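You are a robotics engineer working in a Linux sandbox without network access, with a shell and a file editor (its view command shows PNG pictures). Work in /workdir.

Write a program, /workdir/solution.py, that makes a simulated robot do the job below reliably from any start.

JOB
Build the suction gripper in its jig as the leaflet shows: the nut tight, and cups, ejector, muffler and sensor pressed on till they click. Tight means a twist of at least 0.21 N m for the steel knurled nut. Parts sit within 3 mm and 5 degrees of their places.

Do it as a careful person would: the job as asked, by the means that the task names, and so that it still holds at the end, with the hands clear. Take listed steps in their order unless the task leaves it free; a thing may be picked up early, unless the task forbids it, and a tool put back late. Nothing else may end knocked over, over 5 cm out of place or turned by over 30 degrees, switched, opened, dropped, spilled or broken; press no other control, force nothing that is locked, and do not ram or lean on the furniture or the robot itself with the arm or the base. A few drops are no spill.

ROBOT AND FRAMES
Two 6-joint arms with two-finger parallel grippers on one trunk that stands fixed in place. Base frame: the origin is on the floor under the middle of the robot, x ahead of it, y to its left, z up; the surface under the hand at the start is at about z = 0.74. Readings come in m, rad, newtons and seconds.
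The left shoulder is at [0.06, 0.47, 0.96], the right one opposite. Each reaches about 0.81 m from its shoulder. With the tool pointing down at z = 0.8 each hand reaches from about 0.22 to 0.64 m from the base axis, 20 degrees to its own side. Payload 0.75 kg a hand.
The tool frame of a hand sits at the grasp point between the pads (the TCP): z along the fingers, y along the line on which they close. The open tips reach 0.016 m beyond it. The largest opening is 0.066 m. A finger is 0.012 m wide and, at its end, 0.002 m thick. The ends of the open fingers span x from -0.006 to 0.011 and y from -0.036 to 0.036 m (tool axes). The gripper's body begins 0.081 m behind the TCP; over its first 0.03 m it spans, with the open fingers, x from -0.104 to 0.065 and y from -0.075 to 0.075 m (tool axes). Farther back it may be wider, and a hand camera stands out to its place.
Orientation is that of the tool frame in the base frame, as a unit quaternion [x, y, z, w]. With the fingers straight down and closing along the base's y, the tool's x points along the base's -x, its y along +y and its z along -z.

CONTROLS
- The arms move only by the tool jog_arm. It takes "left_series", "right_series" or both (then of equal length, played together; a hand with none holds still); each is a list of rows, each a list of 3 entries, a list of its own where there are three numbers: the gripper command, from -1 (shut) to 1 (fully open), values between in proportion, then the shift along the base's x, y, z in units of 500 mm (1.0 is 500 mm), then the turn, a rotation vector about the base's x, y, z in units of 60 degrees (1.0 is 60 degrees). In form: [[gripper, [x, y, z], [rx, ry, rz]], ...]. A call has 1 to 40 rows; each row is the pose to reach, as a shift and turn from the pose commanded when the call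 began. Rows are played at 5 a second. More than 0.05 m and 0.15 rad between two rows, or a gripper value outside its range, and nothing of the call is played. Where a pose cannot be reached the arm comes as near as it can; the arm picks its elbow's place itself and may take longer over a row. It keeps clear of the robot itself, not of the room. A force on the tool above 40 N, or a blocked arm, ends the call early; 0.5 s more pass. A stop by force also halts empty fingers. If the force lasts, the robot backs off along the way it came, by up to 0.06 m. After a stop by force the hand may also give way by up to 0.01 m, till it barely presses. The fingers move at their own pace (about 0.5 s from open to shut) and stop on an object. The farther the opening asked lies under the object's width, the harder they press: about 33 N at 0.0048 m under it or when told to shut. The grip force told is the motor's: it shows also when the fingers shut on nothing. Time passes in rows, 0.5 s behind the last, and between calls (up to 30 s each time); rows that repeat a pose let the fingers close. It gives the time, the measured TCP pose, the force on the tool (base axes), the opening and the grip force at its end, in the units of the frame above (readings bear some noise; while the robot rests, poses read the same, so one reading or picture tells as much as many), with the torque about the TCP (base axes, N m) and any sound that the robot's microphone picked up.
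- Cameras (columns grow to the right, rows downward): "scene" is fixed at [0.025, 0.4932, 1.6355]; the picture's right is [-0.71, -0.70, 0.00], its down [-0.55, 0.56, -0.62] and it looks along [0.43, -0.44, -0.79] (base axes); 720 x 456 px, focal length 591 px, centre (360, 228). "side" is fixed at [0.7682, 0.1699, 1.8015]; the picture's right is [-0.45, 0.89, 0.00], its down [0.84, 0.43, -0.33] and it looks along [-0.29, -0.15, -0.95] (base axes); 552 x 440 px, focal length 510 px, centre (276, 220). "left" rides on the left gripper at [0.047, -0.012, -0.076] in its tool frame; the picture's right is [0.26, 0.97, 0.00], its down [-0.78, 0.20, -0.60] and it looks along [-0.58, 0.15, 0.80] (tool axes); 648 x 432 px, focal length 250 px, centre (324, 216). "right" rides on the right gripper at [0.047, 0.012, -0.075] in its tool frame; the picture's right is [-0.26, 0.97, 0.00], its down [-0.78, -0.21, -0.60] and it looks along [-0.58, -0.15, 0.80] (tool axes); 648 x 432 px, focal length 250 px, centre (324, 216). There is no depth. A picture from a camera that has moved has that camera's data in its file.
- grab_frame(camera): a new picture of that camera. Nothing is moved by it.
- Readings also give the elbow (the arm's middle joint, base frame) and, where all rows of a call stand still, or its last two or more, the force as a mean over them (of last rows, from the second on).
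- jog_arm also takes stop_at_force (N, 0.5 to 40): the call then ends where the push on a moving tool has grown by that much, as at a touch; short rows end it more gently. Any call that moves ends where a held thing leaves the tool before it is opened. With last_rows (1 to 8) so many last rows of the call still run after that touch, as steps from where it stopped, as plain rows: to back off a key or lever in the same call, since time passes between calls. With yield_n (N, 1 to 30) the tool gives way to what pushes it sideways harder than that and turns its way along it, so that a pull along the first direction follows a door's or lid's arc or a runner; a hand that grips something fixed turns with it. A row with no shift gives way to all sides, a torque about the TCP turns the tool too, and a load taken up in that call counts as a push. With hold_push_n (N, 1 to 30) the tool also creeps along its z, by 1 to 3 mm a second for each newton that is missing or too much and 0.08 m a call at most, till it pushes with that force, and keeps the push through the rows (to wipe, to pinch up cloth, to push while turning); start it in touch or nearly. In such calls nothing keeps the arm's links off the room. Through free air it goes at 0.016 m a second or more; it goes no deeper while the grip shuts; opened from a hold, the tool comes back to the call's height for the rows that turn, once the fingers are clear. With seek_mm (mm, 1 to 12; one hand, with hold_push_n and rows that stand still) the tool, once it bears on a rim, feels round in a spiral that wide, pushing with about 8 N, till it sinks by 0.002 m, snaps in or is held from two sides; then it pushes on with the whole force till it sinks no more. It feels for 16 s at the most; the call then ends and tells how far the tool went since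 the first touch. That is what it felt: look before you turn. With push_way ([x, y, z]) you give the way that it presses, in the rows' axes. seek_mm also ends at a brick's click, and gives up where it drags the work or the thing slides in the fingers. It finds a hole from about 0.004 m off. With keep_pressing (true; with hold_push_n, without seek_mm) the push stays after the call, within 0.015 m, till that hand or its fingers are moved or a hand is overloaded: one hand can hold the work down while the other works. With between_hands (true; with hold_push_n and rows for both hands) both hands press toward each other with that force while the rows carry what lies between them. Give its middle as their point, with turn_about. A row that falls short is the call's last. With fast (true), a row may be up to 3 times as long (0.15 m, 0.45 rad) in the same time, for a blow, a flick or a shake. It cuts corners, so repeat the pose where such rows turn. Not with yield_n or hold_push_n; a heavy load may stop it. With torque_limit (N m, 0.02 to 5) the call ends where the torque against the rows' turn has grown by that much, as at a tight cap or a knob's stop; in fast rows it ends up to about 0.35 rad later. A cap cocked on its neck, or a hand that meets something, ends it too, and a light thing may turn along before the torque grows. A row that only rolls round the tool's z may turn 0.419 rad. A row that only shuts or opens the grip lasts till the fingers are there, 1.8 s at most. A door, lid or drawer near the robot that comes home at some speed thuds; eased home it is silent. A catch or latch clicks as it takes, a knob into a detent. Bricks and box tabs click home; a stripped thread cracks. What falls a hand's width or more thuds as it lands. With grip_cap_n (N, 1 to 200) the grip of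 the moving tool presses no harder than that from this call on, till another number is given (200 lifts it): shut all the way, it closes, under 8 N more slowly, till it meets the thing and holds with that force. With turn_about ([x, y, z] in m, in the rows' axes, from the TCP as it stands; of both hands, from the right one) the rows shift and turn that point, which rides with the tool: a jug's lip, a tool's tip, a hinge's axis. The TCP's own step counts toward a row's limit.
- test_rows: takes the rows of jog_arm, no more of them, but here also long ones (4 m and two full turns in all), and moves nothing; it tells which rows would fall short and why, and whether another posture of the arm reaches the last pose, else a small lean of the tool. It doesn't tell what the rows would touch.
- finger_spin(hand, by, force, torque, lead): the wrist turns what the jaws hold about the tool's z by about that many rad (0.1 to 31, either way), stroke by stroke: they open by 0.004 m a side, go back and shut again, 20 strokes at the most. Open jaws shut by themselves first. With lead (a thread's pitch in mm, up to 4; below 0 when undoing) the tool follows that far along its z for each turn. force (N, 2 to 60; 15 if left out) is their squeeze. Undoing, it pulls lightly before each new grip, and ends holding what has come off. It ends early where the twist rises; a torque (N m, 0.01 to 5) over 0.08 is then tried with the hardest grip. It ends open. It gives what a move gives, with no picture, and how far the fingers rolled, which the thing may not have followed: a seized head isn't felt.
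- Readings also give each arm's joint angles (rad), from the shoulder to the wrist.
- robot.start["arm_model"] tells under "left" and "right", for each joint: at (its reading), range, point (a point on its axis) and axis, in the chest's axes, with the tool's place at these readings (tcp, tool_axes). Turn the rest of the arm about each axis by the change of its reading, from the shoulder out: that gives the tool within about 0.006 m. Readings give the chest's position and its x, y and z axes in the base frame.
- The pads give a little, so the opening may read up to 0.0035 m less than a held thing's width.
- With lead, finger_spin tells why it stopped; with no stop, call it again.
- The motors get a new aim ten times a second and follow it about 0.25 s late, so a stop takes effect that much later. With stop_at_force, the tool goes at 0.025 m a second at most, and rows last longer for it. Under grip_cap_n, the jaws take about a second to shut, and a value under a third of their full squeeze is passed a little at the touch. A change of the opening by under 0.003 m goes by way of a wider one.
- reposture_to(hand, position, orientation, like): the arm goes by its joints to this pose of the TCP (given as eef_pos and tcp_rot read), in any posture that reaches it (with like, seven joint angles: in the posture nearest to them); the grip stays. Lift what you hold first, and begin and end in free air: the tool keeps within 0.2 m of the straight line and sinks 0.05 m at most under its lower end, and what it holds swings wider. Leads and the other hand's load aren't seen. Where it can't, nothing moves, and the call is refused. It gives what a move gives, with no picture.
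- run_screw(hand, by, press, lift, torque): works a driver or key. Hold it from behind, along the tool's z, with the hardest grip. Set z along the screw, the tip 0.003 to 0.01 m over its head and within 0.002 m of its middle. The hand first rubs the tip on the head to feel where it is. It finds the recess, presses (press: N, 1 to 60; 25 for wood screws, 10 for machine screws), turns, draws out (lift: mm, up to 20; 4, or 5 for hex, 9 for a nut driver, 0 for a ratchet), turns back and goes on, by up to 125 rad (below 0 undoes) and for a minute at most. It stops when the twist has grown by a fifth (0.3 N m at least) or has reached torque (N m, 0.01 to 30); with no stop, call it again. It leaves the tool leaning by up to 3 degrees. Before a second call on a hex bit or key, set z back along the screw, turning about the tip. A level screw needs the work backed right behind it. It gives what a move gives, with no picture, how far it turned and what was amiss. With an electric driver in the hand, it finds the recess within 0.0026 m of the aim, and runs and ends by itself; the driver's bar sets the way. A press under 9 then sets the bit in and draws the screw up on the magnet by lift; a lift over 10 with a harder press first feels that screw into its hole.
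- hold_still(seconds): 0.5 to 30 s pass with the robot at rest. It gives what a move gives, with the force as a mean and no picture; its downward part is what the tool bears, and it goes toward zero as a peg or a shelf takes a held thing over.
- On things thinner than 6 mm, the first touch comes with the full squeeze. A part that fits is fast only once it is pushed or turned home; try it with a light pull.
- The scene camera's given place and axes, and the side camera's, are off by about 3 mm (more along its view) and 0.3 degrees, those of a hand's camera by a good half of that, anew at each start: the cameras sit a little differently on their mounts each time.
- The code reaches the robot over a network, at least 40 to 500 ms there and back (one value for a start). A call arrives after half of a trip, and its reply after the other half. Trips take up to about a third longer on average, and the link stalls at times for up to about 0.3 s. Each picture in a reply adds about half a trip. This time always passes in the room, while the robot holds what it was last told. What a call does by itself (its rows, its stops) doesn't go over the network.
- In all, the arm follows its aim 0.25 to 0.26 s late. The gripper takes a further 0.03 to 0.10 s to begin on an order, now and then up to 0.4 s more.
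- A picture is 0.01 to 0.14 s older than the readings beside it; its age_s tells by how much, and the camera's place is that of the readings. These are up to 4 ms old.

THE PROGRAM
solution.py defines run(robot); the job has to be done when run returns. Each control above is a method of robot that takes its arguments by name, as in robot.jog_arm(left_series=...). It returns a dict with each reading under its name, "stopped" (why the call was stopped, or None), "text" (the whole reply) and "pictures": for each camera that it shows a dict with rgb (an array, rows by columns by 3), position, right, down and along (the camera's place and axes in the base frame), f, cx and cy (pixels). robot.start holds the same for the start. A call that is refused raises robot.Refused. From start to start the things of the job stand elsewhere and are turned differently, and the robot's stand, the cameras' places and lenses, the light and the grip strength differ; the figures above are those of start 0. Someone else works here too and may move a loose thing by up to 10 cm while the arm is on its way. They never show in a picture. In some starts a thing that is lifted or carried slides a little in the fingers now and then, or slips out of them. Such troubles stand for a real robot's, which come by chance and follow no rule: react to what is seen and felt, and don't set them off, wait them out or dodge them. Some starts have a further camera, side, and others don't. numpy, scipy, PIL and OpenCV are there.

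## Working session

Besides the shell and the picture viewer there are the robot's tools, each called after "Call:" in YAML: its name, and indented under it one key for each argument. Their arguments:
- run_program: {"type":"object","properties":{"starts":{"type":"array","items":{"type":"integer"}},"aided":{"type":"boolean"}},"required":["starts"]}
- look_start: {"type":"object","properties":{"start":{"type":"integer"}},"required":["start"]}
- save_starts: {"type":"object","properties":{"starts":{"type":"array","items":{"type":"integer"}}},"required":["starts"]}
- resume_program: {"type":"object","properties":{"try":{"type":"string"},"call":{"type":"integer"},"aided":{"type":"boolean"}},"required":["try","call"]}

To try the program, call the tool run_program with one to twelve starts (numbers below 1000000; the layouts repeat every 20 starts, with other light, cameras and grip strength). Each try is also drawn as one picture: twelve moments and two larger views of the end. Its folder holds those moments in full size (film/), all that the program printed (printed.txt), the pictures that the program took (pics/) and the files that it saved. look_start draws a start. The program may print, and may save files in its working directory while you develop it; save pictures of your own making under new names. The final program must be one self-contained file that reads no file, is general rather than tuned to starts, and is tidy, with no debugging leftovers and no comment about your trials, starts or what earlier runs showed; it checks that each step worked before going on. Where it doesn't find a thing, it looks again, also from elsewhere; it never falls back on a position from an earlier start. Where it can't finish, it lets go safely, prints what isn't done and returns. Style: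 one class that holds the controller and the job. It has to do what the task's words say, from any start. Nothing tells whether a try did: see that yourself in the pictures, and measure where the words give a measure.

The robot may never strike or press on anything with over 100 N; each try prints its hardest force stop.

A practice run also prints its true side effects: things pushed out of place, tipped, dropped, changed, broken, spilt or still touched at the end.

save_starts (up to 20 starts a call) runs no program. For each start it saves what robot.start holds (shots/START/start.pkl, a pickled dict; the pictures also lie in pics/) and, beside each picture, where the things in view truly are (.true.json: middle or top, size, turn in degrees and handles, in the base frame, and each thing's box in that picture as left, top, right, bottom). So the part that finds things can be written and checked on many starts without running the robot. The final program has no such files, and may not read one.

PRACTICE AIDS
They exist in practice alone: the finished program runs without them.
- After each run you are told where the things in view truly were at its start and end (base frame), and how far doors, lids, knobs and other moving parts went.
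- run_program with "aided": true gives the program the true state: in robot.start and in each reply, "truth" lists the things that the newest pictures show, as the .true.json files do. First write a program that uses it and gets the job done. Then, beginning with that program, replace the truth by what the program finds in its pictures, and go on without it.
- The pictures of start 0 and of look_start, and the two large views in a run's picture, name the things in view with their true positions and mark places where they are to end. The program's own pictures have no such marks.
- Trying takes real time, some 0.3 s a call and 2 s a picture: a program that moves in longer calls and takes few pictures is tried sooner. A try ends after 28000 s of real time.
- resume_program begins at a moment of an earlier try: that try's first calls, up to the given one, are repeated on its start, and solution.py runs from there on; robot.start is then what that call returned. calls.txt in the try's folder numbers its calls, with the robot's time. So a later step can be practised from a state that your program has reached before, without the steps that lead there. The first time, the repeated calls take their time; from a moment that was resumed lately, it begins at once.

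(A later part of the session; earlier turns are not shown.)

View /workdir/v/a.png

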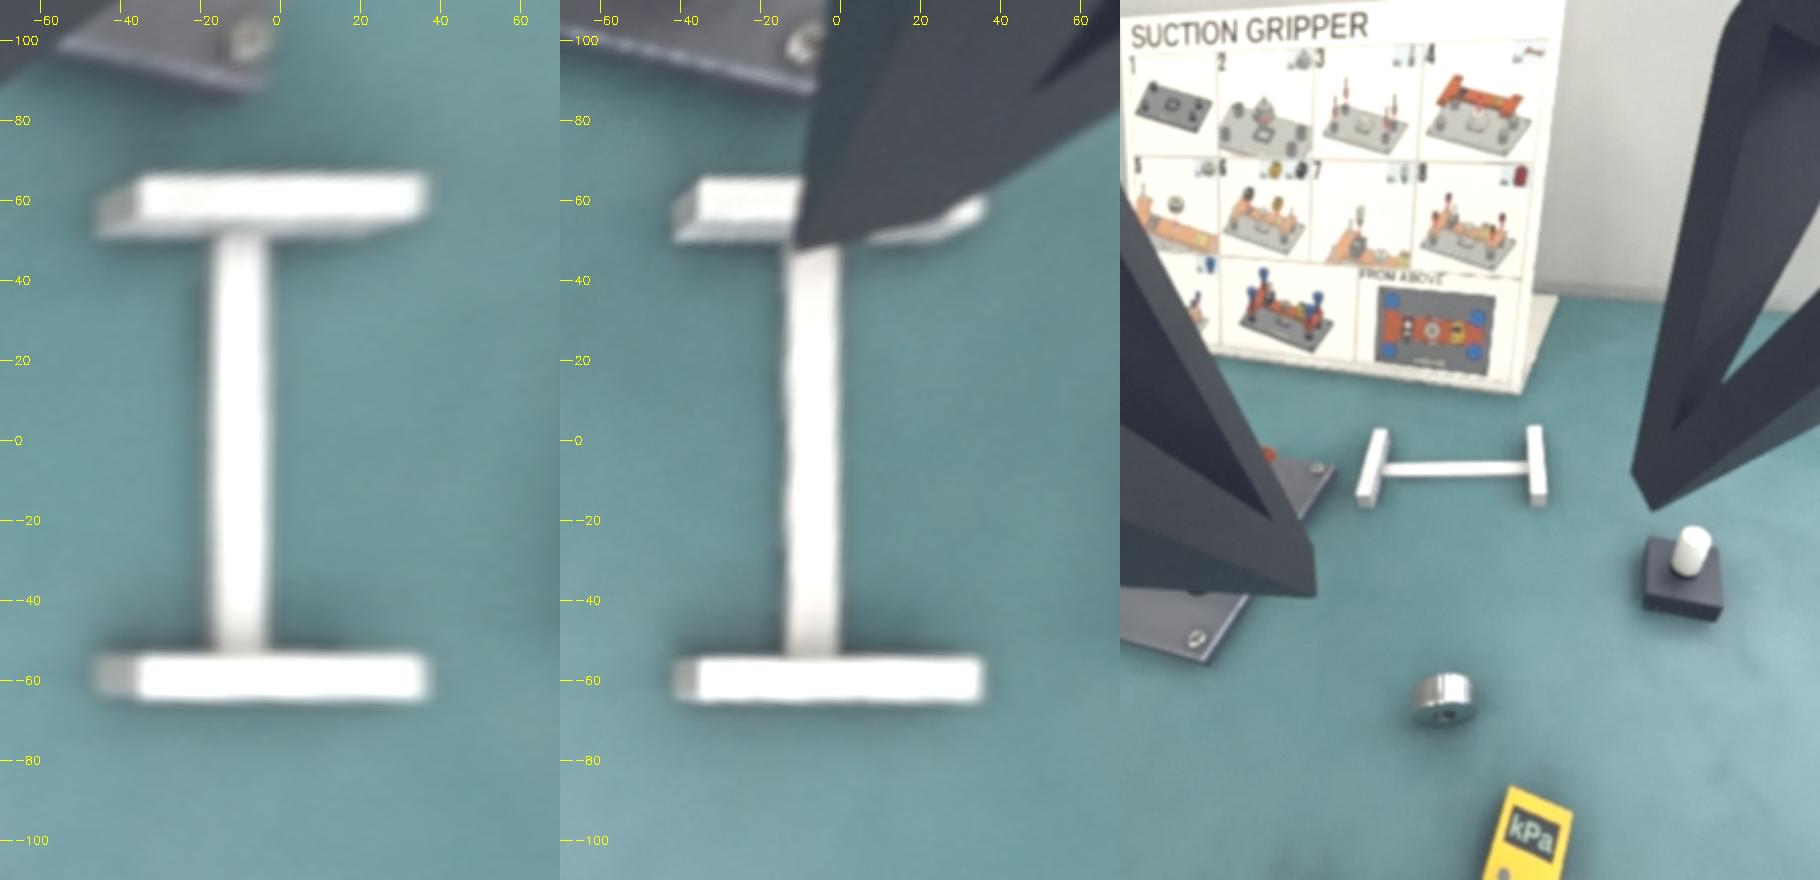

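```bash
cd /workdir && wc -l src/*.py && cat src/a_head.py src/b_arm.py src/d_shapes.py
```

```text
   88 src/a_head.py
  121 src/b_arm.py
  340 src/c_vision.py
  142 src/d_shapes.py
  154 src/e_search.py
  848 src/f_builder.py
 1693 total
"""Builds the suction gripper in its jig, in the order of the leaflet.

The arms are soft and their readings are off by degrees, so every grasp and every insertion is steered by the
hand's own camera: models of the jig and the parts are fitted to the edges in its pictures.
"""
from types import SimpleNamespace

import cv2
import numpy as np
from scipy.spatial import ConvexHull
from scipy.spatial.transform import Rotation

MM = 1e-3
DEG = np.pi / 180
UP = np.array([0.0, 0.0, 1.0])


# ---------------------------------------------------------------- poses (4 x 4 matrices)

def rot_x(a):
    return np.array([[1, 0, 0], [0, np.cos(a), -np.sin(a)], [0, np.sin(a), np.cos(a)]])


def rot_y(a):
    return np.array([[np.cos(a), 0, np.sin(a)], [0, 1, 0], [-np.sin(a), 0, np.cos(a)]])


def rot_z(a):
    return np.array([[np.cos(a), -np.sin(a), 0], [np.sin(a), np.cos(a), 0], [0, 0, 1]])


def pose(position=(0, 0, 0), axes=None):
    T = np.eye(4)
    T[:3, 3] = position
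    if axes is not None:
        T[:3, :3] = axes
    return T


def upright(position, yaw=0.0):
    return pose(position, rot_z(yaw))


def inverse(T):
    return pose(-T[:3, :3].T @ T[:3, 3], T[:3, :3].T)


def moved(T, points):
    return np.asarray(points) @ T[:3, :3].T + T[:3, 3]


def shifted(T, shift):
    return pose(T[:3, 3] + shift, T[:3, :3])


def rotation_vector(R):
    return Rotation.from_matrix(R).as_rotvec()


def twist_pose(twist):
    return pose(twist[:3], Rotation.from_rotvec(twist[3:]).as_matrix())


def twist_between(A, B):
    """Shift and turn from pose A to pose B, in A's axes."""
    D = inverse(A) @ B
    return np.r_[D[:3, 3], rotation_vector(D[:3, :3])]


def yaw_of(T):
    return np.arctan2(T[1, 0] - T[0, 1], T[0, 0] + T[1, 1])


def lean_of(T):
    return np.arccos(np.clip(T[2, 2], -1, 1))


def wrapped(angle, period=2 * np.pi):
    return (angle + period / 2) % period - period / 2


def unit(v):
    return v / (np.linalg.norm(v, axis=-1, keepdims=True) + 1e-12)


def spread(shift_mm, turn_deg):
    """Covariance of a pose from its standard deviations: one number or three for each."""
    return np.diag(np.r_[np.ones(3) * shift_mm * MM, np.ones(3) * turn_deg * DEG] ** 2)


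# ---------------------------------------------------------------- an arm, in the base's axes from its shoulder

UPPER_ARM, FOREARM, HAND = np.array([0.05955, 0.0, 0.3]), 0.3, 0.1998
JOINT_RANGE = np.array([[-3.0, -1.8, 0.05, -3.0, -1.8, -3.0], [3.0, 1.2, 3.0, 3.0, 2.15, 3.0]])
STIFFNESS = np.array([43.0, 265.0, 227.0, 78.0, 37.0, 10.4])
JOINT_SIGNS = {"left": np.array([-1, 1, 1, -1, 1, -1]), "right": np.ones(6)}
SHOULDERS = {"left": np.array([0.06, 0.47, 0.0]), "right": np.array([0.06, -0.47, 0.0])}
GRIP_POINT = np.array([4.0, 0.0, 11.0]) * MM


def read_pose(reply, side):
    return pose(reply[f"{side}_eef_pos"], Rotation.from_quat(reply[f"{side}_tcp_rot"]).as_matrix())


def told_pose(picture):
    """A camera's pose as it goes by the readings."""
    axes = np.array([picture["right"], picture["down"], picture["along"]]).T
    return pose(picture["position"], Rotation.from_matrix(axes).as_matrix())


def arm_pose(q):
    upper = rot_z(q[0]) @ rot_y(q[1])
    fore = upper @ rot_y(q[2] - np.pi / 2)
    axes = fore @ rot_x(q[3]) @ rot_y(q[4]) @ rot_x(q[5]) @ rot_y(np.pi / 2)
    return pose(upper @ UPPER_ARM + FOREARM * fore[:, 0] + HAND * axes[:, 2], axes)


def wrist_place(T):
    return T[:3, 3] - HAND * T[:3, 2]


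def arm_joints(T, roll=0.0):
    """The joint angles for a tool pose; of the wrist's two postures the one nearer to the given forearm roll."""
    wrist, upper = wrist_place(T), np.linalg.norm(UPPER_ARM)
    crook = np.arctan2(UPPER_ARM[0], UPPER_ARM[2])
    bend = np.arccos(np.clip((wrist @ wrist - upper ** 2 - FOREARM ** 2) / (2 * upper * FOREARM), -1, 1))
    waist = np.arctan2(wrist[1], wrist[0])
    shoulder = (np.arctan2(np.hypot(wrist[0], wrist[1]), wrist[2]) - crook
                - np.arctan2(FOREARM * np.sin(bend), upper + FOREARM * np.cos(bend)))
    M = (rot_z(waist) @ rot_y(shoulder + bend + crook - np.pi / 2)).T @ T[:3, :3] @ rot_y(-np.pi / 2)
    q = np.array([waist, shoulder, bend + crook, np.arctan2(M[1, 0], -M[2, 0]), np.arccos(np.clip(M[0, 0], -1, 1)),
                  np.arctan2(M[0, 1], M[0, 2])])
    if abs(wrapped(q[3] - roll)) > np.pi / 2:
        q[3:] = wrapped(q[3] + np.pi), -q[4], wrapped(q[5] + np.pi)
    return q


def slopes_of(function, x):
    """How a pose shifts and turns (in its own axes) with each of the numbers that it depends on."""
    T = function(x)
    return np.array([twist_between(T, function(x + 1e-5 * step)) for step in np.eye(len(x))]).T / 1e-5


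def weight_levers(q):
    """How far the weight that the shoulder, the elbow and the wrist's pitch bear stands out from them (m)."""
    elbow = (rot_y(q[1]) @ UPPER_ARM)[0]
    wrist = FOREARM * np.sin(q[1] + q[2])
    hand = rot_y(q[1] + q[2] - np.pi / 2) @ rot_x(q[3]) @ rot_y(q[4])
    return np.array([0, 0.9 * elbow + 0.55 * wrist + 0.025 * hand[0, 0], 0.55 * wrist + 0.025 * hand[0, 0], 0,
                     0.1 * (hand[0, 0] * hand[1, 1] - hand[1, 0] * hand[0, 1]), 0])


def hand_pose(point, heading, tilt):
    """The hand with its grip on a point, the jaws closing level, the fingers leaning toward the heading."""
    axes = rot_z(heading) @ rot_y(np.pi - tilt)
    return pose(point - axes @ GRIP_POINT, axes)


def camera_mount(side):
    mirror = 1 if side == "left" else -1
    axes = rot_z(-mirror * 14.87 * DEG) @ rot_y(-36.63 * DEG) @ rot_z(np.pi / 2)
    return pose(np.array([47.0, -12.5 * mirror, -75.0]) * MM, axes)


# What the readings leave out: the joints' zeros and their bending under weight, the stand's place against the jig,
# and two twists of the hand, one that stays and one that comes and goes with the posture.
ERROR_SPREAD = np.r_[0.014, 0.014, 0.02, 0.035, 0.03, 0.04, 0.02, 0.04, 0.1, 0.015, 0.015, 0.002, 2.5 * DEG,
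                     [1 * MM] * 3, [0.2 * DEG] * 3, [1 * MM] * 3, [0.25 * DEG] * 3]
PASSING = slice(19, 25)
WORK_MIDDLE = np.array([0.53, 0.0, 0.0])


def stand_of(arm, errors):
    return upright(WORK_MIDDLE + errors[9:12], errors[12]) @ pose(arm.shoulder - WORK_MIDDLE)


def joint_errors(q, errors):
    return errors[:6] + weight_levers(q) * np.r_[0, errors[6:8], 0, errors[8], 0]


def true_pose(arm, q, errors=None):
    errors = arm.errors if errors is None else errors
    return stand_of(arm, errors) @ arm_pose(q + joint_errors(q, errors)) @ twist_pose(errors[13:19] + errors[PASSING])


def from_shoulder(arm, T):
    twist = twist_pose(arm.errors[13:19] + arm.errors[PASSING])
    return inverse(stand_of(arm, arm.errors)) @ T @ inverse(twist)


def joints_for(arm, T, roll=0.0):
    """The readings at which the hand truly has this pose."""
    q = arm_joints(from_shoulder(arm, T), roll)
    return q - joint_errors(q - joint_errors(q, arm.errors), arm.errors)


def sag_of(q):
    """How far the resting joints lie beyond their aim when friction holds none of their load."""
    return weight_levers(q) * np.array([0, 0.074, 0.038, 0, 0.09, 0])


def drag_of(sag):
    """How far the aim must lead a joint to keep it moving against its friction."""
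    return np.array([2.6, 8.5 + 430 * sag[1], 6.5, 2.5, 4, 3]) * 1e-3


def backed_off(T, distance):
    """The hand drawn back midway between straight up and along its fingers, which keeps the grip point in view."""
    return shifted(T, distance * unit(UP - T[:3, 2]))


# ---------------------------------------------------------------- the things, in mm from the middle of their foot

TABLE = 0.74
STEM_PLACES = [(31, -90), (-31, -90), (48, 90), (-48, 90)]
TRAY_COLUMNS = (-82.5, -27.5, 27.5, 82.5)


def mark(x, y, z, stuff):
    return block(x, y, (z - 0.1, z + 0.1), stuff)


def slab(x, y, height, stuff):
    """A plate whose sides lie in shadow."""
    return [block((-x, x), (-y, y), (height - 0.5, height), stuff),
            block((0.3 - x, x - 0.3), (0.3 - y, y - 0.3), (0, height - 0.5), "hole", foot=False)]


def jig_shape():
    shape = slab(76, 122, 10, "plate") + [mark((-68, -56), (-35.2, 35.2), 10, "white")]
    for at in STEM_PLACES:
        shape += turned([(10, 12.7), (31.2, 12.7)], "black", at)
    for side in (1, -1):
        for inner, z in ((15.6, (10, 16.3)), (17.1, (16.3, 17.8))):
            wall = sorted((side * inner, side * 23.25))
            shape += [block(wall, (-20, 20), z, "black"), block((-20, 20), wall, z, "black")]
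        for y in (113, -113):
            shape += turned([(10, 4.1), (12.5, 4.1)], "steel", (side * 66.9, y))
    return shape


def tray_shape():
    rings = [turned([(8, 11.75), (14.1, 11.75)], "hole", (60, y))[0] for y in TRAY_COLUMNS]
    return slab(90, 114.5, 8, "tray") + rings


def frame_shape():
    shape = [block((-22, 22), (-76, 76), (0, 8), "orange"), block((-61, 61), (76, 104), (0, 8), "orange"),
             block((-44, 44), (-104, -76), (0, 8), "orange")] + disc(5.4, 8, "hole")
    for at in STEM_PLACES:
        shape += disc(4.7, 8, "hole", at)
    for y, stuff in ((52, "black"), (-52, "yellow")):
        shape.append(mark((-18, 18), (y - 11, y + 11), 8, stuff))
        for x, radius in ((-10, 3.5), (11, 2.4)):
            shape += turned([(8, radius), (13.8, radius), (15, radius - 1.2)], "steel", (x, y))
    return shape


def ejector_shape():
    return ([block((-18.65, 18.65), (-11.8, 11.8), (0, 25), "black"), mark((-14.9, -6.5), (-8.2, 8.2), 25, "white"),
             block((-31, -19), (-5.5, 5.5), (10.5, 21.5), "finger", foot=False)])


def sensor_shape():
    return ([block((-18, 18), (-13, 13), (0, 24), "yellow"), mark((0, 12.7), (-10, 10), 24, "black")]
            + disc(2.7, 24.3, "hole", (-9.7, 6.1)) + disc(2.7, 24.3, "hole", (-9.7, -6.1)))


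SHAPES = {
    "jig": jig_shape(),
    "tray": tray_shape(),
    "frame": frame_shape(),
    "ejector": ejector_shape(),
    "sensor": sensor_shape(),
    "holder": [block((-20, 20), (-20, 20), (0, 14), "black")],
    "flange": (turned([(9, 28), (19, 28), (20, 27), (20, 20), (33, 20), (34, 19)], "alloy")
               + turned([(34, 4.7), (52.3, 4.7), (54, 3.9)], "steel")),
    "stem": turned([(0, 7.2), (1, 8), (21, 8), (22, 7), (22, 3.95), (59.3, 3.95), (62, 2.2)], "steel"),
    "nut": (turned([(0, 9), (3.5, 9)], "hole", rims=False) + turned([(3.55, 15.9), (14.8, 15.9)], "steel")
            + disc(5.35, 14.8, "hole")),
    "muffler": (turned([(0, 3), (1.2, 3.85), (12, 3.85), (12, 7.6), (17.4, 7.6)], "black")
                + turned([(17.4, 7.5), (39.8, 7.5), (42.1, 6.1)], "steel")),
    "sleeve": turned([(0, 8.85), (19.6, 8.85)], "red") + disc(4.4, 19.6, "hole"),
    "cup": turned([(0, 8.4), (13, 8.4), (15.9, 14), (18, 10), (23.9, 15), (26.4, 10), (31, 15.6), (32, 15.6)], "blue"),
}
BOSS = [block((-14.6, 14.6), (-14.6, 14.6), (0, 8), "alloy")]


# ---------------------------------------------------------------- the hand, in mm in the tool's axes

FINGER = ([(-1.1, 0, 16), (8.5, 0, 16.2), (-1.1, 2.5, 15.7), (8.6, 2.5, 15.7), (-14, 3.4, -20), (16, 17.5, -20),
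           (-29, 8, -63), (27, 8, -65), (-29, 20, -59), (25, 28, -54)],
          [(28.3, 8.5, -49), (28, 26, -47.6), (32.2, 8, -54), (28, 28, -54), (31.4, 8.3, -65), (28, 26, -60),
           (25, 8.4, -73), (13, 26, -72), (-22, 9, -76), (-22, 30, -76), (20.5, 7.6, -43), (18, 26, -46)])
FINGER_LINES = np.array([[(8.58, 2.52, 15.73), (15.92, 17.48, -20)], [(-1.07, -0.15, 15.94), (-13.98, 3.4, -20)],
                         [(8.36, -0.02, 16.19), (-1.07, -0.15, 15.94)]])


def fingers(opening):
    return [solid((np.array(part) + [0, opening / MM / 2, 0]) * [1, side, 1], "finger")
            for part in FINGER for side in (1, -1)]


def hand_body(side):
    """The rail, the wrist and the two camera mounts."""
    rail = [(x * w, y * reach, z) for w, reach in ((36, 25), (24, 75)) for x in (1, -1) for y in (1, -1)
            for z in (-79, -111)]
    eye = [(x, y * (1 if side == "right" else -1), z) for y in (0, 26)
           for x, z in ((65.5, -81), (51, -70.5), (36, -85), (55, -96))]
    return [solid(rail, "finger"), solid(eye, "finger"), block((-104, -30), (-24, 24), (-135, -82), "finger"),
            block((-38, 38), (-38, 38), (-225, -111), "finger")]


def finger_edges(view, hand, opening):
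    """Samples of the fingertips' straight edges, with their normals pointing off the finger."""
    sides = np.repeat([1, -1], 54)[:, None] * [0, 1, 0] + [1, 0, 1]
    shares = [(np.arange(count) + 0.7) / (count + 0.4) for count in (24, 24, 6)]
    points = np.vstack([a + (b - a) * share[:, None] for (a, b), share in zip(FINGER_LINES, shares)] * 2)
    steps = np.vstack([np.tile(b - a, (len(share), 1)) for (a, b), share in zip(FINGER_LINES, shares)] * 2)
    edges = SimpleNamespace(bodies=[hand], points=(points * MM + [0, opening / 2, 0]) * sides,
                            steps=steps * sides * MM / 24, owner=np.zeros(108, int), weight=np.ones(108),
                            filter=np.tile(unit(np.array([0.3, 1, 1])), (108, 1)), signed=np.ones(108, bool),
                            outer=np.ones(108, bool))
    _, pixels, normals, _ = edge_pixels(view, edges)
    cores = project(view, moved(placed(hand), np.array([3 * MM, opening / 2 + 5 * MM, -8 * MM]) * sides))[0]
    edges.steps *= np.sign(np.sum((pixels - cores) * normals, axis=1))[:, None]
    return edges


def skin(shape):
    """Points all over the edges and tops of some solids."""
    points = []
    for part in shape:
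        low, high = part.corners.min(0), part.corners.max(0)
        spans = [np.linspace(a, b, int((b - a) / (10 * MM)) + 2) for a, b in zip(low[:2], high[:2])]
        top = np.stack(np.meshgrid(*spans, [high[2]]), -1).reshape(-1, 3)
        points += [part.corners, top[depth_in(part, top) > -1e-5]]
    return np.vstack(points)


def depth_in(part, points):
    return -(points @ part.planes[:, :3].T + part.planes[:, 3]).max(1)


def gap_to(shape, T, cloud):
    """How far some solids at a pose stay from the table and from a cloud of points, up to 4 cm."""
    local, gap = moved(inverse(T), cloud), 0.04
    for part in shape:
        near = local[np.sum((local - part.middle) ** 2, axis=1) < (part.radius + gap) ** 2]
        gap = min(gap, moved(T, part.corners)[:, 2].min() - TABLE, -depth_in(part, near).max(initial=-1))
    return gap
```

```bash
cd /workdir && cat src/c_vision.py src/e_search.py
```

```text
# ---------------------------------------------------------------- convex solids, given in mm

COLOURS = {
    "mat": (62, 90, 90), "plate": (100, 100, 106), "black": (26, 26, 32), "tray": (56, 54, 58),
    "orange": (160, 76, 38), "red": (140, 40, 45), "blue": (50, 95, 150), "yellow": (165, 140, 50),
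    "white": (200, 200, 195), "alloy": (118, 118, 118), "steel": (110, 110, 110), "hole": (40, 40, 40),
    "room": (120, 130, 130), "finger": (40, 40, 45),
}
STUFF = {name: k for k, name in enumerate(COLOURS)}
RGB = np.array(list(COLOURS.values()), float)
VIVID = np.isin(list(COLOURS), ["orange", "red", "blue", "yellow"])
FICKLE = np.isin(list(COLOURS), ["steel", "hole", "room"])


def solid(corners, stuff, points=(), steps=(), lathe=None):
    """A convex solid with samples of its sharp edges; a turned one also has an outline that moves with the view."""
    corners = np.asarray(corners, float) * MM
    planes = np.unique(ConvexHull(corners).equations.round(7), axis=0)
    middle = (corners.min(0) + corners.max(0)) / 2
    return SimpleNamespace(planes=planes, corners=corners, middle=middle, stuff=STUFF[stuff], lathe=lathe,
                           radius=np.linalg.norm(corners - middle, axis=1).max(),
                           points=np.reshape(points, (-1, 3)) * MM, steps=np.reshape(steps, (-1, 3)) * MM)


def block(x, y, z, stuff, foot=True):
    """A box between the given limits. A thin one is a mark; it and one without a foot show only their top."""
    ring = [(x[0], y[0]), (x[1], y[0]), (x[1], y[1]), (x[0], y[1])]
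    low, high = ([np.array([*c, level], float) for c in ring] for level in z)
    lines = [(high[k], high[k - 1]) for k in range(4)]
    if foot and z[1] - z[0] > 1:
        lines += [(low[k], low[k - 1]) for k in range(4)] + list(zip(low, high))
    points, steps = [], []
    for a, b in lines:
        count = int(np.ceil(np.linalg.norm(b - a) ** 0.75 - 1e-6))
        points += [a + (b - a) * (k + 0.5) / count for k in range(count)]
        steps += [(b - a) / count] * count
    return solid(low + high, stuff, points, steps)


def turned(profile, stuff, at=(0, 0), rims=True):
    """Solids turned about z from a profile of (height, radius) pairs."""
    solids = []
    for (z0, r0), (z1, r1) in zip(profile, profile[1:]):
        if z1 <= z0:
            continue
        angles = np.arange(24) * np.pi / 12
        corners = [(at[0] + r * np.cos(a), at[1] + r * np.sin(a), z) for z, r in ((z0, r0), (z1, r1)) for a in angles]
        points, steps = [], []
        for z, r in ([(z0, r0), (z1, r1)] if z1 - z0 > 0.5 else [(z1, r1)]) if rims else []:
            count = 8 * int(np.ceil(r ** 0.6 + 0.3))
            for a in (np.arange(count) + 0.5) * 2 * np.pi / count:
                points.append((at[0] + r * np.cos(a), at[1] + r * np.sin(a), z))
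                steps.append(np.array([-np.sin(a), np.cos(a), 0]) * 2 * np.pi * r / count)
        lathe = np.array([*at, z0, r0, z1, r1]) * MM if z1 - z0 > 0.9 else None
        solids.append(solid(corners, stuff, points, steps, lathe))
    return solids


def disc(radius, z, stuff, at=(0, 0)):
    """A round mark or the mouth of a hole, on a face at height z."""
    return turned([(z - 0.1, radius), (z + 0.1, radius)], stuff, at)


def outline(lathe, eye):
    """Samples of the two lines along which a cone's side turns away from the eye."""
    x, y, z0, r0, z1, r1 = lathe
    across = np.hypot(eye[0] - x, eye[1] - y) + 1e-9
    ratio = (r0 + (r1 - r0) * (eye[2] - z0) / (z1 - z0)) / across
    if abs(ratio) >= 1:
        return np.zeros((0, 3)), np.zeros((0, 3))
    count = int(np.ceil((z1 - z0) / (1.2 * MM) - 1e-6))
    points, steps = [], []
    for angle in np.arctan2(eye[1] - y, eye[0] - x) + np.arccos(ratio) * np.array([1, -1]):
        a = np.array([x + r0 * np.cos(angle), y + r0 * np.sin(angle), z0])
        b = np.array([x + r1 * np.cos(angle), y + r1 * np.sin(angle), z1])
        points.append(a + (b - a) * ((np.arange(count) + 0.5) / count)[:, None])
        steps.append(np.tile((b - a) / count, (count, 1)))
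    return np.vstack(points), np.vstack(steps)


# ---------------------------------------------------------------- bodies and views

def body(shape, T, cov=None, parent=None, name=""):
    """Solids at a pose T in their parent's axes (or the room's), which is uncertain by cov in their own."""
    return SimpleNamespace(shape=shape, T=T, cov=cov, parent=parent, name=name)


def placed(thing):
    return thing.T if thing.parent is None else placed(thing.parent) @ thing.T


def rides_on(thing, other):
    return thing is not None and (thing is other or rides_on(thing.parent, other))


def make_view(picture, camera):
    image = picture["rgb"].astype(np.float32)
    return SimpleNamespace(image=image, camera=camera, f=picture["f"], likeness=None,
                           centre=np.array([picture["cx"], picture["cy"]]) - 0.5,
                           light=cv2.GaussianBlur(image.mean(2), (0, 0), 3.0) + 0.25 * float(image.mean()))


def project(view, points):
    local = moved(inverse(placed(view.camera)), points)
    depth = np.maximum(local[..., 2:], 1e-4)
    return view.centre + view.f * local[..., :2] / depth, depth[..., 0]


def sight_lines(view, pixels):
    local = np.c_[(np.reshape(pixels, (-1, 2)) - view.centre) / view.f, np.ones(np.size(pixels) // 2)]
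    return unit(local) @ placed(view.camera)[:3, :3].T


def on_level(view, pixels, z):
    eye, lines = placed(view.camera)[:3, 3], sight_lines(view, pixels)
    return eye + lines * ((z - eye[2]) / np.minimum(lines[:, 2], -1e-3))[:, None]


def inside(view, pixels, margin=4):
    height, width = view.image.shape[:2]
    return np.all((pixels > margin) & (pixels < [width - 1 - margin, height - 1 - margin]), axis=-1)


def sample(image, pixels):
    grid = pixels.astype(np.float32)
    grid = grid if grid.ndim == 3 else grid[:, None]
    values = cv2.remap(image, grid, None, cv2.INTER_LINEAR, borderMode=cv2.BORDER_REPLICATE)
    return values if pixels.ndim == 3 else values[:, 0]


def cast(eye, lines, bodies):
    """Distance, stuff and surface normal of what each sight line meets first."""
    depth, normal = np.full(len(lines), np.inf), np.tile(UP, (len(lines), 1))
    near_mat = (lines[:, 2] < 0) & (np.hypot(lines[:, 0], lines[:, 1]) * (eye[2] - 0.74) < -0.22 * lines[:, 2])
    stuff = np.where(near_mat | (lines[:, 2] < -0.5), STUFF["mat"], STUFF["room"])
    for thing in bodies:
        T = placed(thing)
        origin, local = moved(inverse(T), eye), lines @ T[:3, :3]
        for part in thing.shape:
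            offset = part.middle - origin
            near = np.flatnonzero(offset @ offset - (local @ offset) ** 2 < part.radius ** 2)
            if len(near) == 0:
                continue
            slope = local[near] @ part.planes[:, :3].T
            reach = -(part.planes[:, :3] @ origin + part.planes[:, 3]) / np.where(slope == 0, 1e-12, slope)
            entries = np.where(slope < 0, reach, -np.inf)
            entry = entries.max(1)
            hit = (entry > 0) & (entry < np.where(slope >= 0, reach, np.inf).min(1)) & (entry < depth[near])
            depth[near[hit]], stuff[near[hit]] = entry[hit], part.stuff
            normal[near[hit]] = part.planes[entries[hit].argmax(1), :3] @ T[:3, :3].T
    return depth, stuff, normal


def edge_pixels(view, edges):
    """Where the edge samples lie in the room and in the picture, their normals there, and their lengths."""
    points, ends = np.empty((2, len(edges.points), 3))
    for k, thing in enumerate(edges.bodies):
        own, T = edges.owner == k, placed(thing)
        points[own], ends[own] = moved(T, edges.points[own]), moved(T, edges.points[own] + 0.1 * edges.steps[own])
    pixels = project(view, points)[0]
    along = (project(view, ends)[0] - pixels) * 10
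    return points, pixels, unit(along)[:, ::-1] * [1, -1], np.linalg.norm(along, axis=1)


def keep_edges(edges, chosen):
    for key, value in vars(edges).items():
        if isinstance(value, np.ndarray):
            setattr(edges, key, value[chosen])


def visible_edges(view, bodies, others):
    """The edges of the bodies that should show, each with the change of colour to expect across it."""
    eye = placed(view.camera)[:3, 3]
    found = []
    for k, thing in enumerate(bodies):
        local_eye = moved(inverse(placed(thing)), eye)
        for part in thing.shape:
            found.append((part.points, part.steps, k))
            if part.lathe is not None:
                found.append((*outline(part.lathe, local_eye), k))
    edges = SimpleNamespace(bodies=bodies, points=np.vstack([f[0] for f in found]),
                            steps=np.vstack([f[1] for f in found]),
                            owner=np.concatenate([np.full(len(f[0]), f[2]) for f in found]))
    points, pixels, _, _ = edge_pixels(view, edges)
    keep_edges(edges, inside(view, pixels) & (project(view, points)[1] > 0.02))
    scene = list(bodies) + [b for b in others if not any(b is own for own in bodies)]
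    points = edge_pixels(view, edges)[0]
    keep_edges(edges, cast(eye, unit(points - eye), scene)[0] > np.linalg.norm(points - eye, axis=1) - 0.8 * MM)
    points, pixels, normals, lengths = edge_pixels(view, edges)
    sides = [cast(eye, sight_lines(view, pixels + side * normals), scene) for side in (-0.9, 0.9, -2.5, 2.5)]
    (depth_a, a, normal_a), (depth_b, b, normal_b) = sides[:2]
    crease = (np.sum(normal_a * normal_b, 1) < 0.8) | (np.abs(np.minimum(depth_a, 9) - np.minimum(depth_b, 9)) > 0.012)
    change = RGB[b] - RGB[a]
    vivid = VIVID[a] | VIVID[b]
    change -= change.mean(1, keepdims=True) * np.where(vivid | (np.abs(change.mean(1)) < 42), 0.92, 0.0)[:, None]
    grey_pair = ~vivid & (np.ptp(change, axis=1) < 10) & (np.abs(change.mean(1)) < 10)
    darkest = (a == STUFF["black"]) | (b == STUFF["black"])
    change[darkest & ~vivid] = np.where(a == STUFF["black"], 1.0, -1.0)[darkest & ~vivid, None]
    edges.signed = (a != b) & (vivid | darkest | ~(FICKLE[a] | FICKLE[b] | grey_pair))
    edges.filter = np.where(edges.signed[:, None], unit(change), 3 ** -0.5)
    crowded = (sides[2][1] != a) | (sides[3][1] != b)
    edges.weight = np.minimum(lengths / 3, 1) * np.where(a == b, 0.3, 1) * np.where(crowded, 0.4, 1)
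    edges.outer = a != b
    distance = np.linalg.norm(points - eye, axis=1)
    by_finger = np.any([(side[1] == STUFF["finger"]) & ((side[0] < distance) | ~vivid) for side in sides], axis=0)
    keep_edges(edges, ((a != b) | (crease & (a != STUFF["black"]))) & ~by_finger)
    return edges


def contrast(edges, slopes, light):
    """How strongly the colour slopes (samples x places x rgb) look like the expected edges."""
    along = np.einsum("npc,nc->np", slopes, edges.filter)
    return np.where(edges.signed[:, None], along, np.linalg.norm(slopes, axis=2)) / light


def pixel_jacobian(view, edges, points, free):
    """How the samples move in the picture (samples x 2 x 6 per free body) as the free bodies shift and turn."""
    C = placed(view.camera)
    local = moved(inverse(C), points)
    lens = np.zeros((len(points), 2, 3))
    lens[:, 0, 0] = lens[:, 1, 1] = 1
    lens[:, :, 2] = -local[:, :2] / local[:, 2:]
    lens = (lens * (view.f / local[:, 2])[:, None, None]) @ C[:3, :3].T
    blocks = []
    for thing in free:
        T = placed(thing)
        sign = np.array([rides_on(b, thing) for b in edges.bodies], float)[edges.owner] - rides_on(view.camera, thing)
        shift = lens @ T[:3, :3] * sign[:, None, None]
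        blocks += [shift, np.cross(moved(inverse(T), points)[:, None], shift)]
    return np.concatenate(blocks, axis=2)


def nearest_edges(view, edges, pixels, normals, doubt):
    """For each sample the offset (pixels, along its normal) and strength of the likeliest edge in the picture."""
    span = int(np.clip(np.ceil(2.5 * doubt.max()), 3, 14))
    offsets = np.arange(-span - 1, span + 1.1, 0.5)
    places = pixels[:, None] + offsets[:, None] * normals[:, None]
    sideways = normals[:, None, ::-1] * [1, -1]
    profile = sum(sample(view.image, places + k * sideways) for k in (-1, 0, 1)) / 3
    strength = contrast(edges, (profile[:, 3:] - profile[:, :-3]) / 1.5, sample(view.light, pixels)[:, None])
    strength = (strength[:, 1:] + strength[:, :-1]) / 2
    before, here, after, offsets = strength[:, :-2], strength[:, 1:-1], strength[:, 2:], offsets[3:-3]
    merit = np.where((here >= before) & (here > after) & (here > 0), np.abs(here) ** 0.7, 0)
    merit = merit * np.exp(-0.5 * (offsets / doubt[:, None]) ** 2)
    rows, best = np.arange(len(pixels)), merit.argmax(1)
    before, here, after = before[rows, best], here[rows, best], after[rows, best]
    fine = np.clip(0.25 * (before - after) / np.minimum(before - 2 * here + after, -1e-9), -0.25, 0.25)
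    return offsets[best] + fine, np.where(merit[rows, best] > 0, here, 0)


def prior_information(free):
    information = np.zeros((6 * len(free),) * 2)
    for k, thing in enumerate(free):
        information[6 * k:6 * k + 6, 6 * k:6 * k + 6] = np.linalg.inv(thing.cov + 1e-13 * np.eye(6))
    return information


def refine(sightings, free, priors, doubts):
    """Pulls the free bodies to where their edges lie on those of the pictures; gives the joint covariance."""
    prior = prior_information(free)
    for doubt in doubts:
        hessian = prior.copy()
        pull = prior @ np.concatenate([twist_between(b.T, T) for b, T in zip(free, priors)])
        for view, edges in sightings:
            if len(edges.points) == 0:
                continue
            points, pixels, normals, _ = edge_pixels(view, edges)
            offset, strength = nearest_edges(view, edges, pixels, normals, np.full(len(pixels), doubt + 0.6))
            clear = strength ** 2 / (strength ** 2 + 0.035 ** 2) * inside(view, pixels, 2)
            weight = edges.weight * clear / (1 + (offset / doubt) ** 2) / max(1.2, doubt) ** 2
            J = np.einsum("nk,nkj->nj", normals, pixel_jacobian(view, edges, points, free))
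            hessian += J.T @ (J * weight[:, None])
            pull += J.T @ (weight * offset)
            edges.offset, edges.match = offset, clear * np.exp(-0.5 * (offset / 0.9) ** 2)
        step = np.linalg.solve(hessian, pull)
        for k, thing in enumerate(free):
            thing.T = thing.T @ twist_pose(step[6 * k:6 * k + 6])
    return np.linalg.inv(hessian)


def coarse_guesses(view, edges, free, count):
    """The best few steps of the free bodies, from a grid over the ways in which their edges may be displaced."""
    few = SimpleNamespace(**vars(edges))
    share = np.cumsum(edges.weight * np.where(edges.signed, 1, 0.5))
    keep_edges(few, np.searchsorted(share, (np.arange(220) + 0.5) / 220 * share[-1]))
    points, pixels, normals, _ = edge_pixels(view, few)
    root = np.linalg.cholesky(np.linalg.inv(prior_information(free)))
    J = pixel_jacobian(view, few, points, free) @ root
    _, sizes, ways = np.linalg.svd(np.einsum("nk,nkj->nj", normals, J) / np.sqrt(len(pixels)), full_matrices=False)
    pitch = 1.0
    while np.prod(2 * np.floor(2.8 * sizes[:4] / pitch) + 1) > 6000:
        pitch *= 1.15
    halves = np.floor(2.8 * sizes[:4] / pitch)
    axes = [np.arange(-n, n + 1) * pitch / max(size, 1e-9) for n, size in zip(halves, sizes)]
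    grid = np.stack(np.meshgrid(*axes, indexing="ij"), -1).reshape(-1, 4)
    grid = grid[np.linalg.norm(grid, axis=1) < 3.3]
    blur = round(max(0.8, 0.6 * pitch), 1)
    smooth = cv2.GaussianBlur(view.image, (0, 0), blur)
    places = pixels[:, None] + np.einsum("nkj,gj->ngk", J @ ways[:4].T, grid)
    slopes = sum(sample(cv2.Sobel(smooth, cv2.CV_32F, 1 - k, k, scale=0.125), places) * normals[:, k, None, None]
                 for k in (0, 1))
    strength = contrast(few, slopes, sample(view.light, places)) * np.hypot(blur, 1) * inside(view, places, 1)
    merit = np.tanh(np.maximum(strength, -0.02) / 0.12).mean(0) - 0.004 * np.sum(grid ** 2, 1)
    guesses = []
    while len(guesses) < count and merit.max() > -1:
        best = grid[merit.argmax()]
        guesses.append(root @ ways[:4].T @ best)
        merit[np.linalg.norm((grid - best) * sizes[:4], axis=1) < max(2.5, 1.8 * pitch)] = -1
    return guesses, pitch


def support(edges, thing=None):
    """The share of a body's expected outline that the picture bears out, and how much of it there is."""
    weight = edges.weight * np.where(edges.outer, 1, 0.3)
    if thing is not None:
        weight = weight * np.array([b is thing for b in edges.bodies])[edges.owner]
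    total = weight.sum()
    return (float(weight @ edges.match / total) if total > 0 else 0.0), float(total)


def align(view, bodies, free, others, count=4):
    """Searches the free bodies' uncertainty for the poses at which the picture shows these bodies best."""
    priors = [b.T for b in free]
    edges = visible_edges(view, bodies, others)
    if edges.weight.sum() < 4:
        return 0.0
    guesses, pitch = coarse_guesses(view, edges, free, count)
    information, results = prior_information(free), []
    for guess in guesses:
        for k, thing in enumerate(free):
            thing.T = priors[k] @ twist_pose(guess[6 * k:6 * k + 6])
        refine([(view, edges)], free, priors, np.geomspace(max(1.2, pitch), 0.7, 7))
        step = np.concatenate([twist_between(T, b.T) for b, T in zip(free, priors)])
        results.append((support(edges)[0] - 0.004 * step @ information @ step, [b.T for b in free]))
    merit, poses = max(results, key=lambda result: result[0])
    for thing, T in zip(free, poses):
        thing.T = T
    return merit


# ---------------------------------------------------------------- finding things by their colours

# Logarithms of green over red, of blue over green and of the brightness over the mat's: means, then deviations.
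TONES = {
    "mat": (0.22, 0, 0, 0.055, 0.04, 0.3), "plate": (0.01, 0.025, 0, 0.045, 0.04, 0.35),
    "black": (0.05, 0.14, -0.83, 0.06, 0.07, 0.22), "tray": (0.035, 0.11, -0.6, 0.06, 0.055, 0.18),
    "orange": (-0.58, -0.5, -0.15, 0.13, 0.13, 0.35), "red": (-0.78, 0.09, -0.4, 0.17, 0.08, 0.35),
    "blue": (0.48, 0.33, 0, 0.12, 0.07, 0.35), "yellow": (-0.15, -0.68, 0.2, 0.07, 0.19, 0.35),
    "white": (-0.01, -0.02, 0.55, 0.045, 0.04, 0.25), "alloy": (0, 0, 0.2, 0.05, 0.04, 0.35),
    "steel": (0.01, -0.01, 0.05, 0.06, 0.055, 0.45), "hole": (0, 0.08, -0.6, 0.3, 0.15, 0.4),
    "room": (0, 0, 0, 9, 9, 9), "finger": (0.04, 0.1, -0.6, 0.15, 0.15, 0.5),
}


def likeness(view):
    """For each stuff and pixel, from 0 to 1, how well the pixel's colour suits that stuff."""
    if view.likeness is None:
        logs = np.log(cv2.GaussianBlur(view.image, (0, 0), 0.7) + 6)
        tones = np.dstack([logs[..., 1] - logs[..., 0], logs[..., 2] - logs[..., 1], logs.mean(2)])
        on_mat = (np.abs(tones[..., 0] - 0.22) < 0.11) & (np.abs(tones[..., 1]) < 0.07)
        tones[..., 2] -= np.median(tones[..., 2][on_mat] if on_mat.sum() > 2000 else tones[..., 2])
        table = np.array([TONES[name] for name in COLOURS], np.float32)
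        view.likeness = np.array([1 / (1 + (np.sum(((tones - t[:3]) / t[3:]) ** 2, 2) / 7) ** 2) for t in table])
    return view.likeness


def cloud_of(bodies):
    return np.vstack([moved(placed(b), part.corners) for b in bodies for part in b.shape])


def rendering(view, bodies, side=36):
    """A square grid of pixels over the bodies, with what each would show if nothing else were there."""
    eye = placed(view.camera)[:3, 3]
    corners = project(view, cloud_of(bodies))[0].clip(-400, 1100)
    low, high = corners.min(0), corners.max(0)
    rim = 0.14 * (high - low).min() + 2
    pixels = np.stack(np.meshgrid(*np.linspace(low - rim, high + rim, side).T), -1).reshape(-1, 2)
    lines = sight_lines(view, pixels)
    depth, stuff, _ = cast(eye, lines, bodies)
    return pixels, lines, depth, stuff


def resemblance(view, bodies, others):
    """How well the colours suit the bodies where these should show, and what share of them should."""
    pixels, lines, depth, stuff = rendering(view, bodies)
    others = [b for b in others if not any(b is own for own in bodies)]
    shown = (depth < cast(placed(view.camera)[:3, 3], lines, others)[0] + 0.3 * MM) & inside(view, pixels, 1)
    shown &= np.isfinite(depth)
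    if not shown.any():
        return 0.0, 0.0
    columns, rows = pixels[shown].round().astype(int).T
    weight = np.bincount(stuff[shown])[stuff[shown]] ** -0.3
    suits = likeness(view)[stuff[shown], rows, columns]
    return float(weight @ suits / weight.sum()), float(shown.sum() / np.isfinite(depth).sum())


def template(view, bodies):
    """Points on the bodies with their stuff, and points just outside their outline."""
    side = 28
    _, lines, depth, stuff = rendering(view, bodies, side)
    hit = np.isfinite(depth)
    if hit.sum() < 8:
        return None
    mask = hit.reshape(side, side).astype(np.uint8)
    around = np.flatnonzero(cv2.dilate(mask, np.ones((5, 5))) > cv2.dilate(mask, np.ones((3, 3))))
    share = np.cumsum(np.bincount(stuff[hit])[stuff[hit]] ** -0.5)
    chosen = np.flatnonzero(hit)[np.searchsorted(share, (np.arange(60) + 0.5) / 60 * share[-1])]
    around = around[np.linspace(0, len(around) - 1, 24).astype(int)]
    eye = placed(view.camera)[:3, 3]
    points = eye + lines[chosen] * depth[chosen, None]
    beside = eye + lines[around] * ((points[:, 2].mean() - eye[2]) / lines[around, 2])[:, None]
    return np.vstack([points, beside]), stuff[chosen], np.bincount(stuff[hit]).argmax()


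def covered(view, bodies):
    """The pixels that the bodies take up."""
    mask = np.zeros(view.image.shape[:2], np.uint8)
    for thing in bodies:
        for part in thing.shape:
            pixels, depth = project(view, moved(placed(thing), part.corners))
            if depth.max() > 0.01:
                cv2.fillConvexPoly(mask, cv2.convexHull(pixels.clip(-9000, 9000).astype(np.int32)), 1)
    return mask > 0


def likely_poses(view, bodies, rests, period, area, hidden, count=3):
    """The poses of the first body, from a grid over the area and all turns of each rest, that suit the colours best."""
    maps = np.pad(np.where(hidden, np.float32(0.4), likeness(view)), ((0, 0), (1, 1), (1, 1)), constant_values=0.4)
    leader, before = bodies[0], bodies[0].T
    radius = np.ptp(cloud_of(bodies), axis=0)[:2].max() / 2
    pitch = np.clip(0.2 * radius, 3 * MM, 9 * MM)
    grid = np.stack(np.meshgrid(np.arange(*area[0], pitch), np.arange(*area[1], pitch), [0]), -1).reshape(-1, 3)
    grid = grid[inside(view, project(view, grid + TABLE * UP)[0], 10)]
    tiles = np.unique(np.floor(grid / 0.16), axis=0, return_inverse=True)[1].ravel()
    found = []
    for places in (grid[tiles == k] for k in np.unique(tiles)):
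        middle = places.mean(0)
        for rest in rests:
            turn = period if lean_of(rest) < 0.5 else 2 * np.pi
            for yaw in np.linspace(0, turn, max(1, int(turn * radius / pitch / 1.7)), endpoint=False):
                leader.T = upright(middle, yaw) @ rest
                sampled = template(view, bodies)
                if sampled is None:
                    continue
                points, stuff, main = sampled
                pixels = project(view, points[None] + (places - middle)[:, None])[0] + 1.5
                columns, rows = (pixels[..., k].clip(0, maps.shape[2 - k] - 1).astype(int) for k in (0, 1))
                within = maps[stuff, rows[:, :len(stuff)], columns[:, :len(stuff)]].mean(1)
                merit = within * (1 - 0.7 * maps[main, rows[:, len(stuff):], columns[:, len(stuff):]].mean(1))
                for _ in range(count):
                    best = merit.argmax()
                    found.append((merit[best], shifted(leader.T, places[best] - middle)))
                    merit[np.linalg.norm(places - places[best], axis=1) < radius] = 0
    leader.T = before
    poses = []
    for merit, T in sorted(found, key=lambda entry: -entry[0]):
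        steps = [twist_between(T, other) for other in poses]
        if merit > 0.3 and all(np.linalg.norm(s[:3]) + radius * np.linalg.norm(s[3:]) > 0.8 * radius for s in steps):
            poses.append(T)
            if len(poses) == count:
                break
    return poses


def resting_spread(T, shift_mm, turn_deg):
    """Covariance, in its own axes, of a thing that may slide and turn on a level face."""
    axes = np.kron(np.eye(2), T[:3, :3])
    return axes.T @ spread([shift_mm, shift_mm, 0.15], [0.15, 0.15, turn_deg]) @ axes


def held_spread(T, shift_mm, turn_deg):
    """Covariance, in its own axes, of a thing in the hand that may slide between the pads and pivot on them."""
    grip = inverse(T) @ pose(GRIP_POINT)
    axes = np.kron(np.eye(2), grip[:3, :3])
    axes[:3, 3:] = np.cross(grip[:3, 3], grip[:3, :3].T).T
    return axes @ spread([shift_mm, 0.4, shift_mm], [0.7, turn_deg, 0.7]) @ axes.T


def boss_merits(view, flange, others, yaws):
    """How well a picture of the flange from below bears out each of some turns of its square boss."""
    copy = body(flange.shape, placed(flange), spread(3, [1, 1, 0.1]))
    align(view, [copy], [copy], others)
    centred, copy.cov, merits = copy.T, spread(1, [1, 1, 0.1]), []
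    for yaw in yaws:
        copy.T = centred
        edges = visible_edges(view, [copy, body(BOSS, upright((0, 0, 0), yaw), parent=copy)], others)
        keep_edges(edges, (edges.owner == 0) | (edges.points[:, 2] < 7.9 * MM))
        own = edges.owner == 1
        edges.weight = np.where(own, np.minimum(edge_pixels(view, edges)[3] / 3, 1), edges.weight / 2)
        refine([(view, edges)], [copy], [centred], (2, 1.5, 1, 0.7, 0.7))
        merits.append(edges.weight[own] @ edges.match[own] / edges.weight[own].sum() if own.any() else 0.0)
    return np.array(merits)
```

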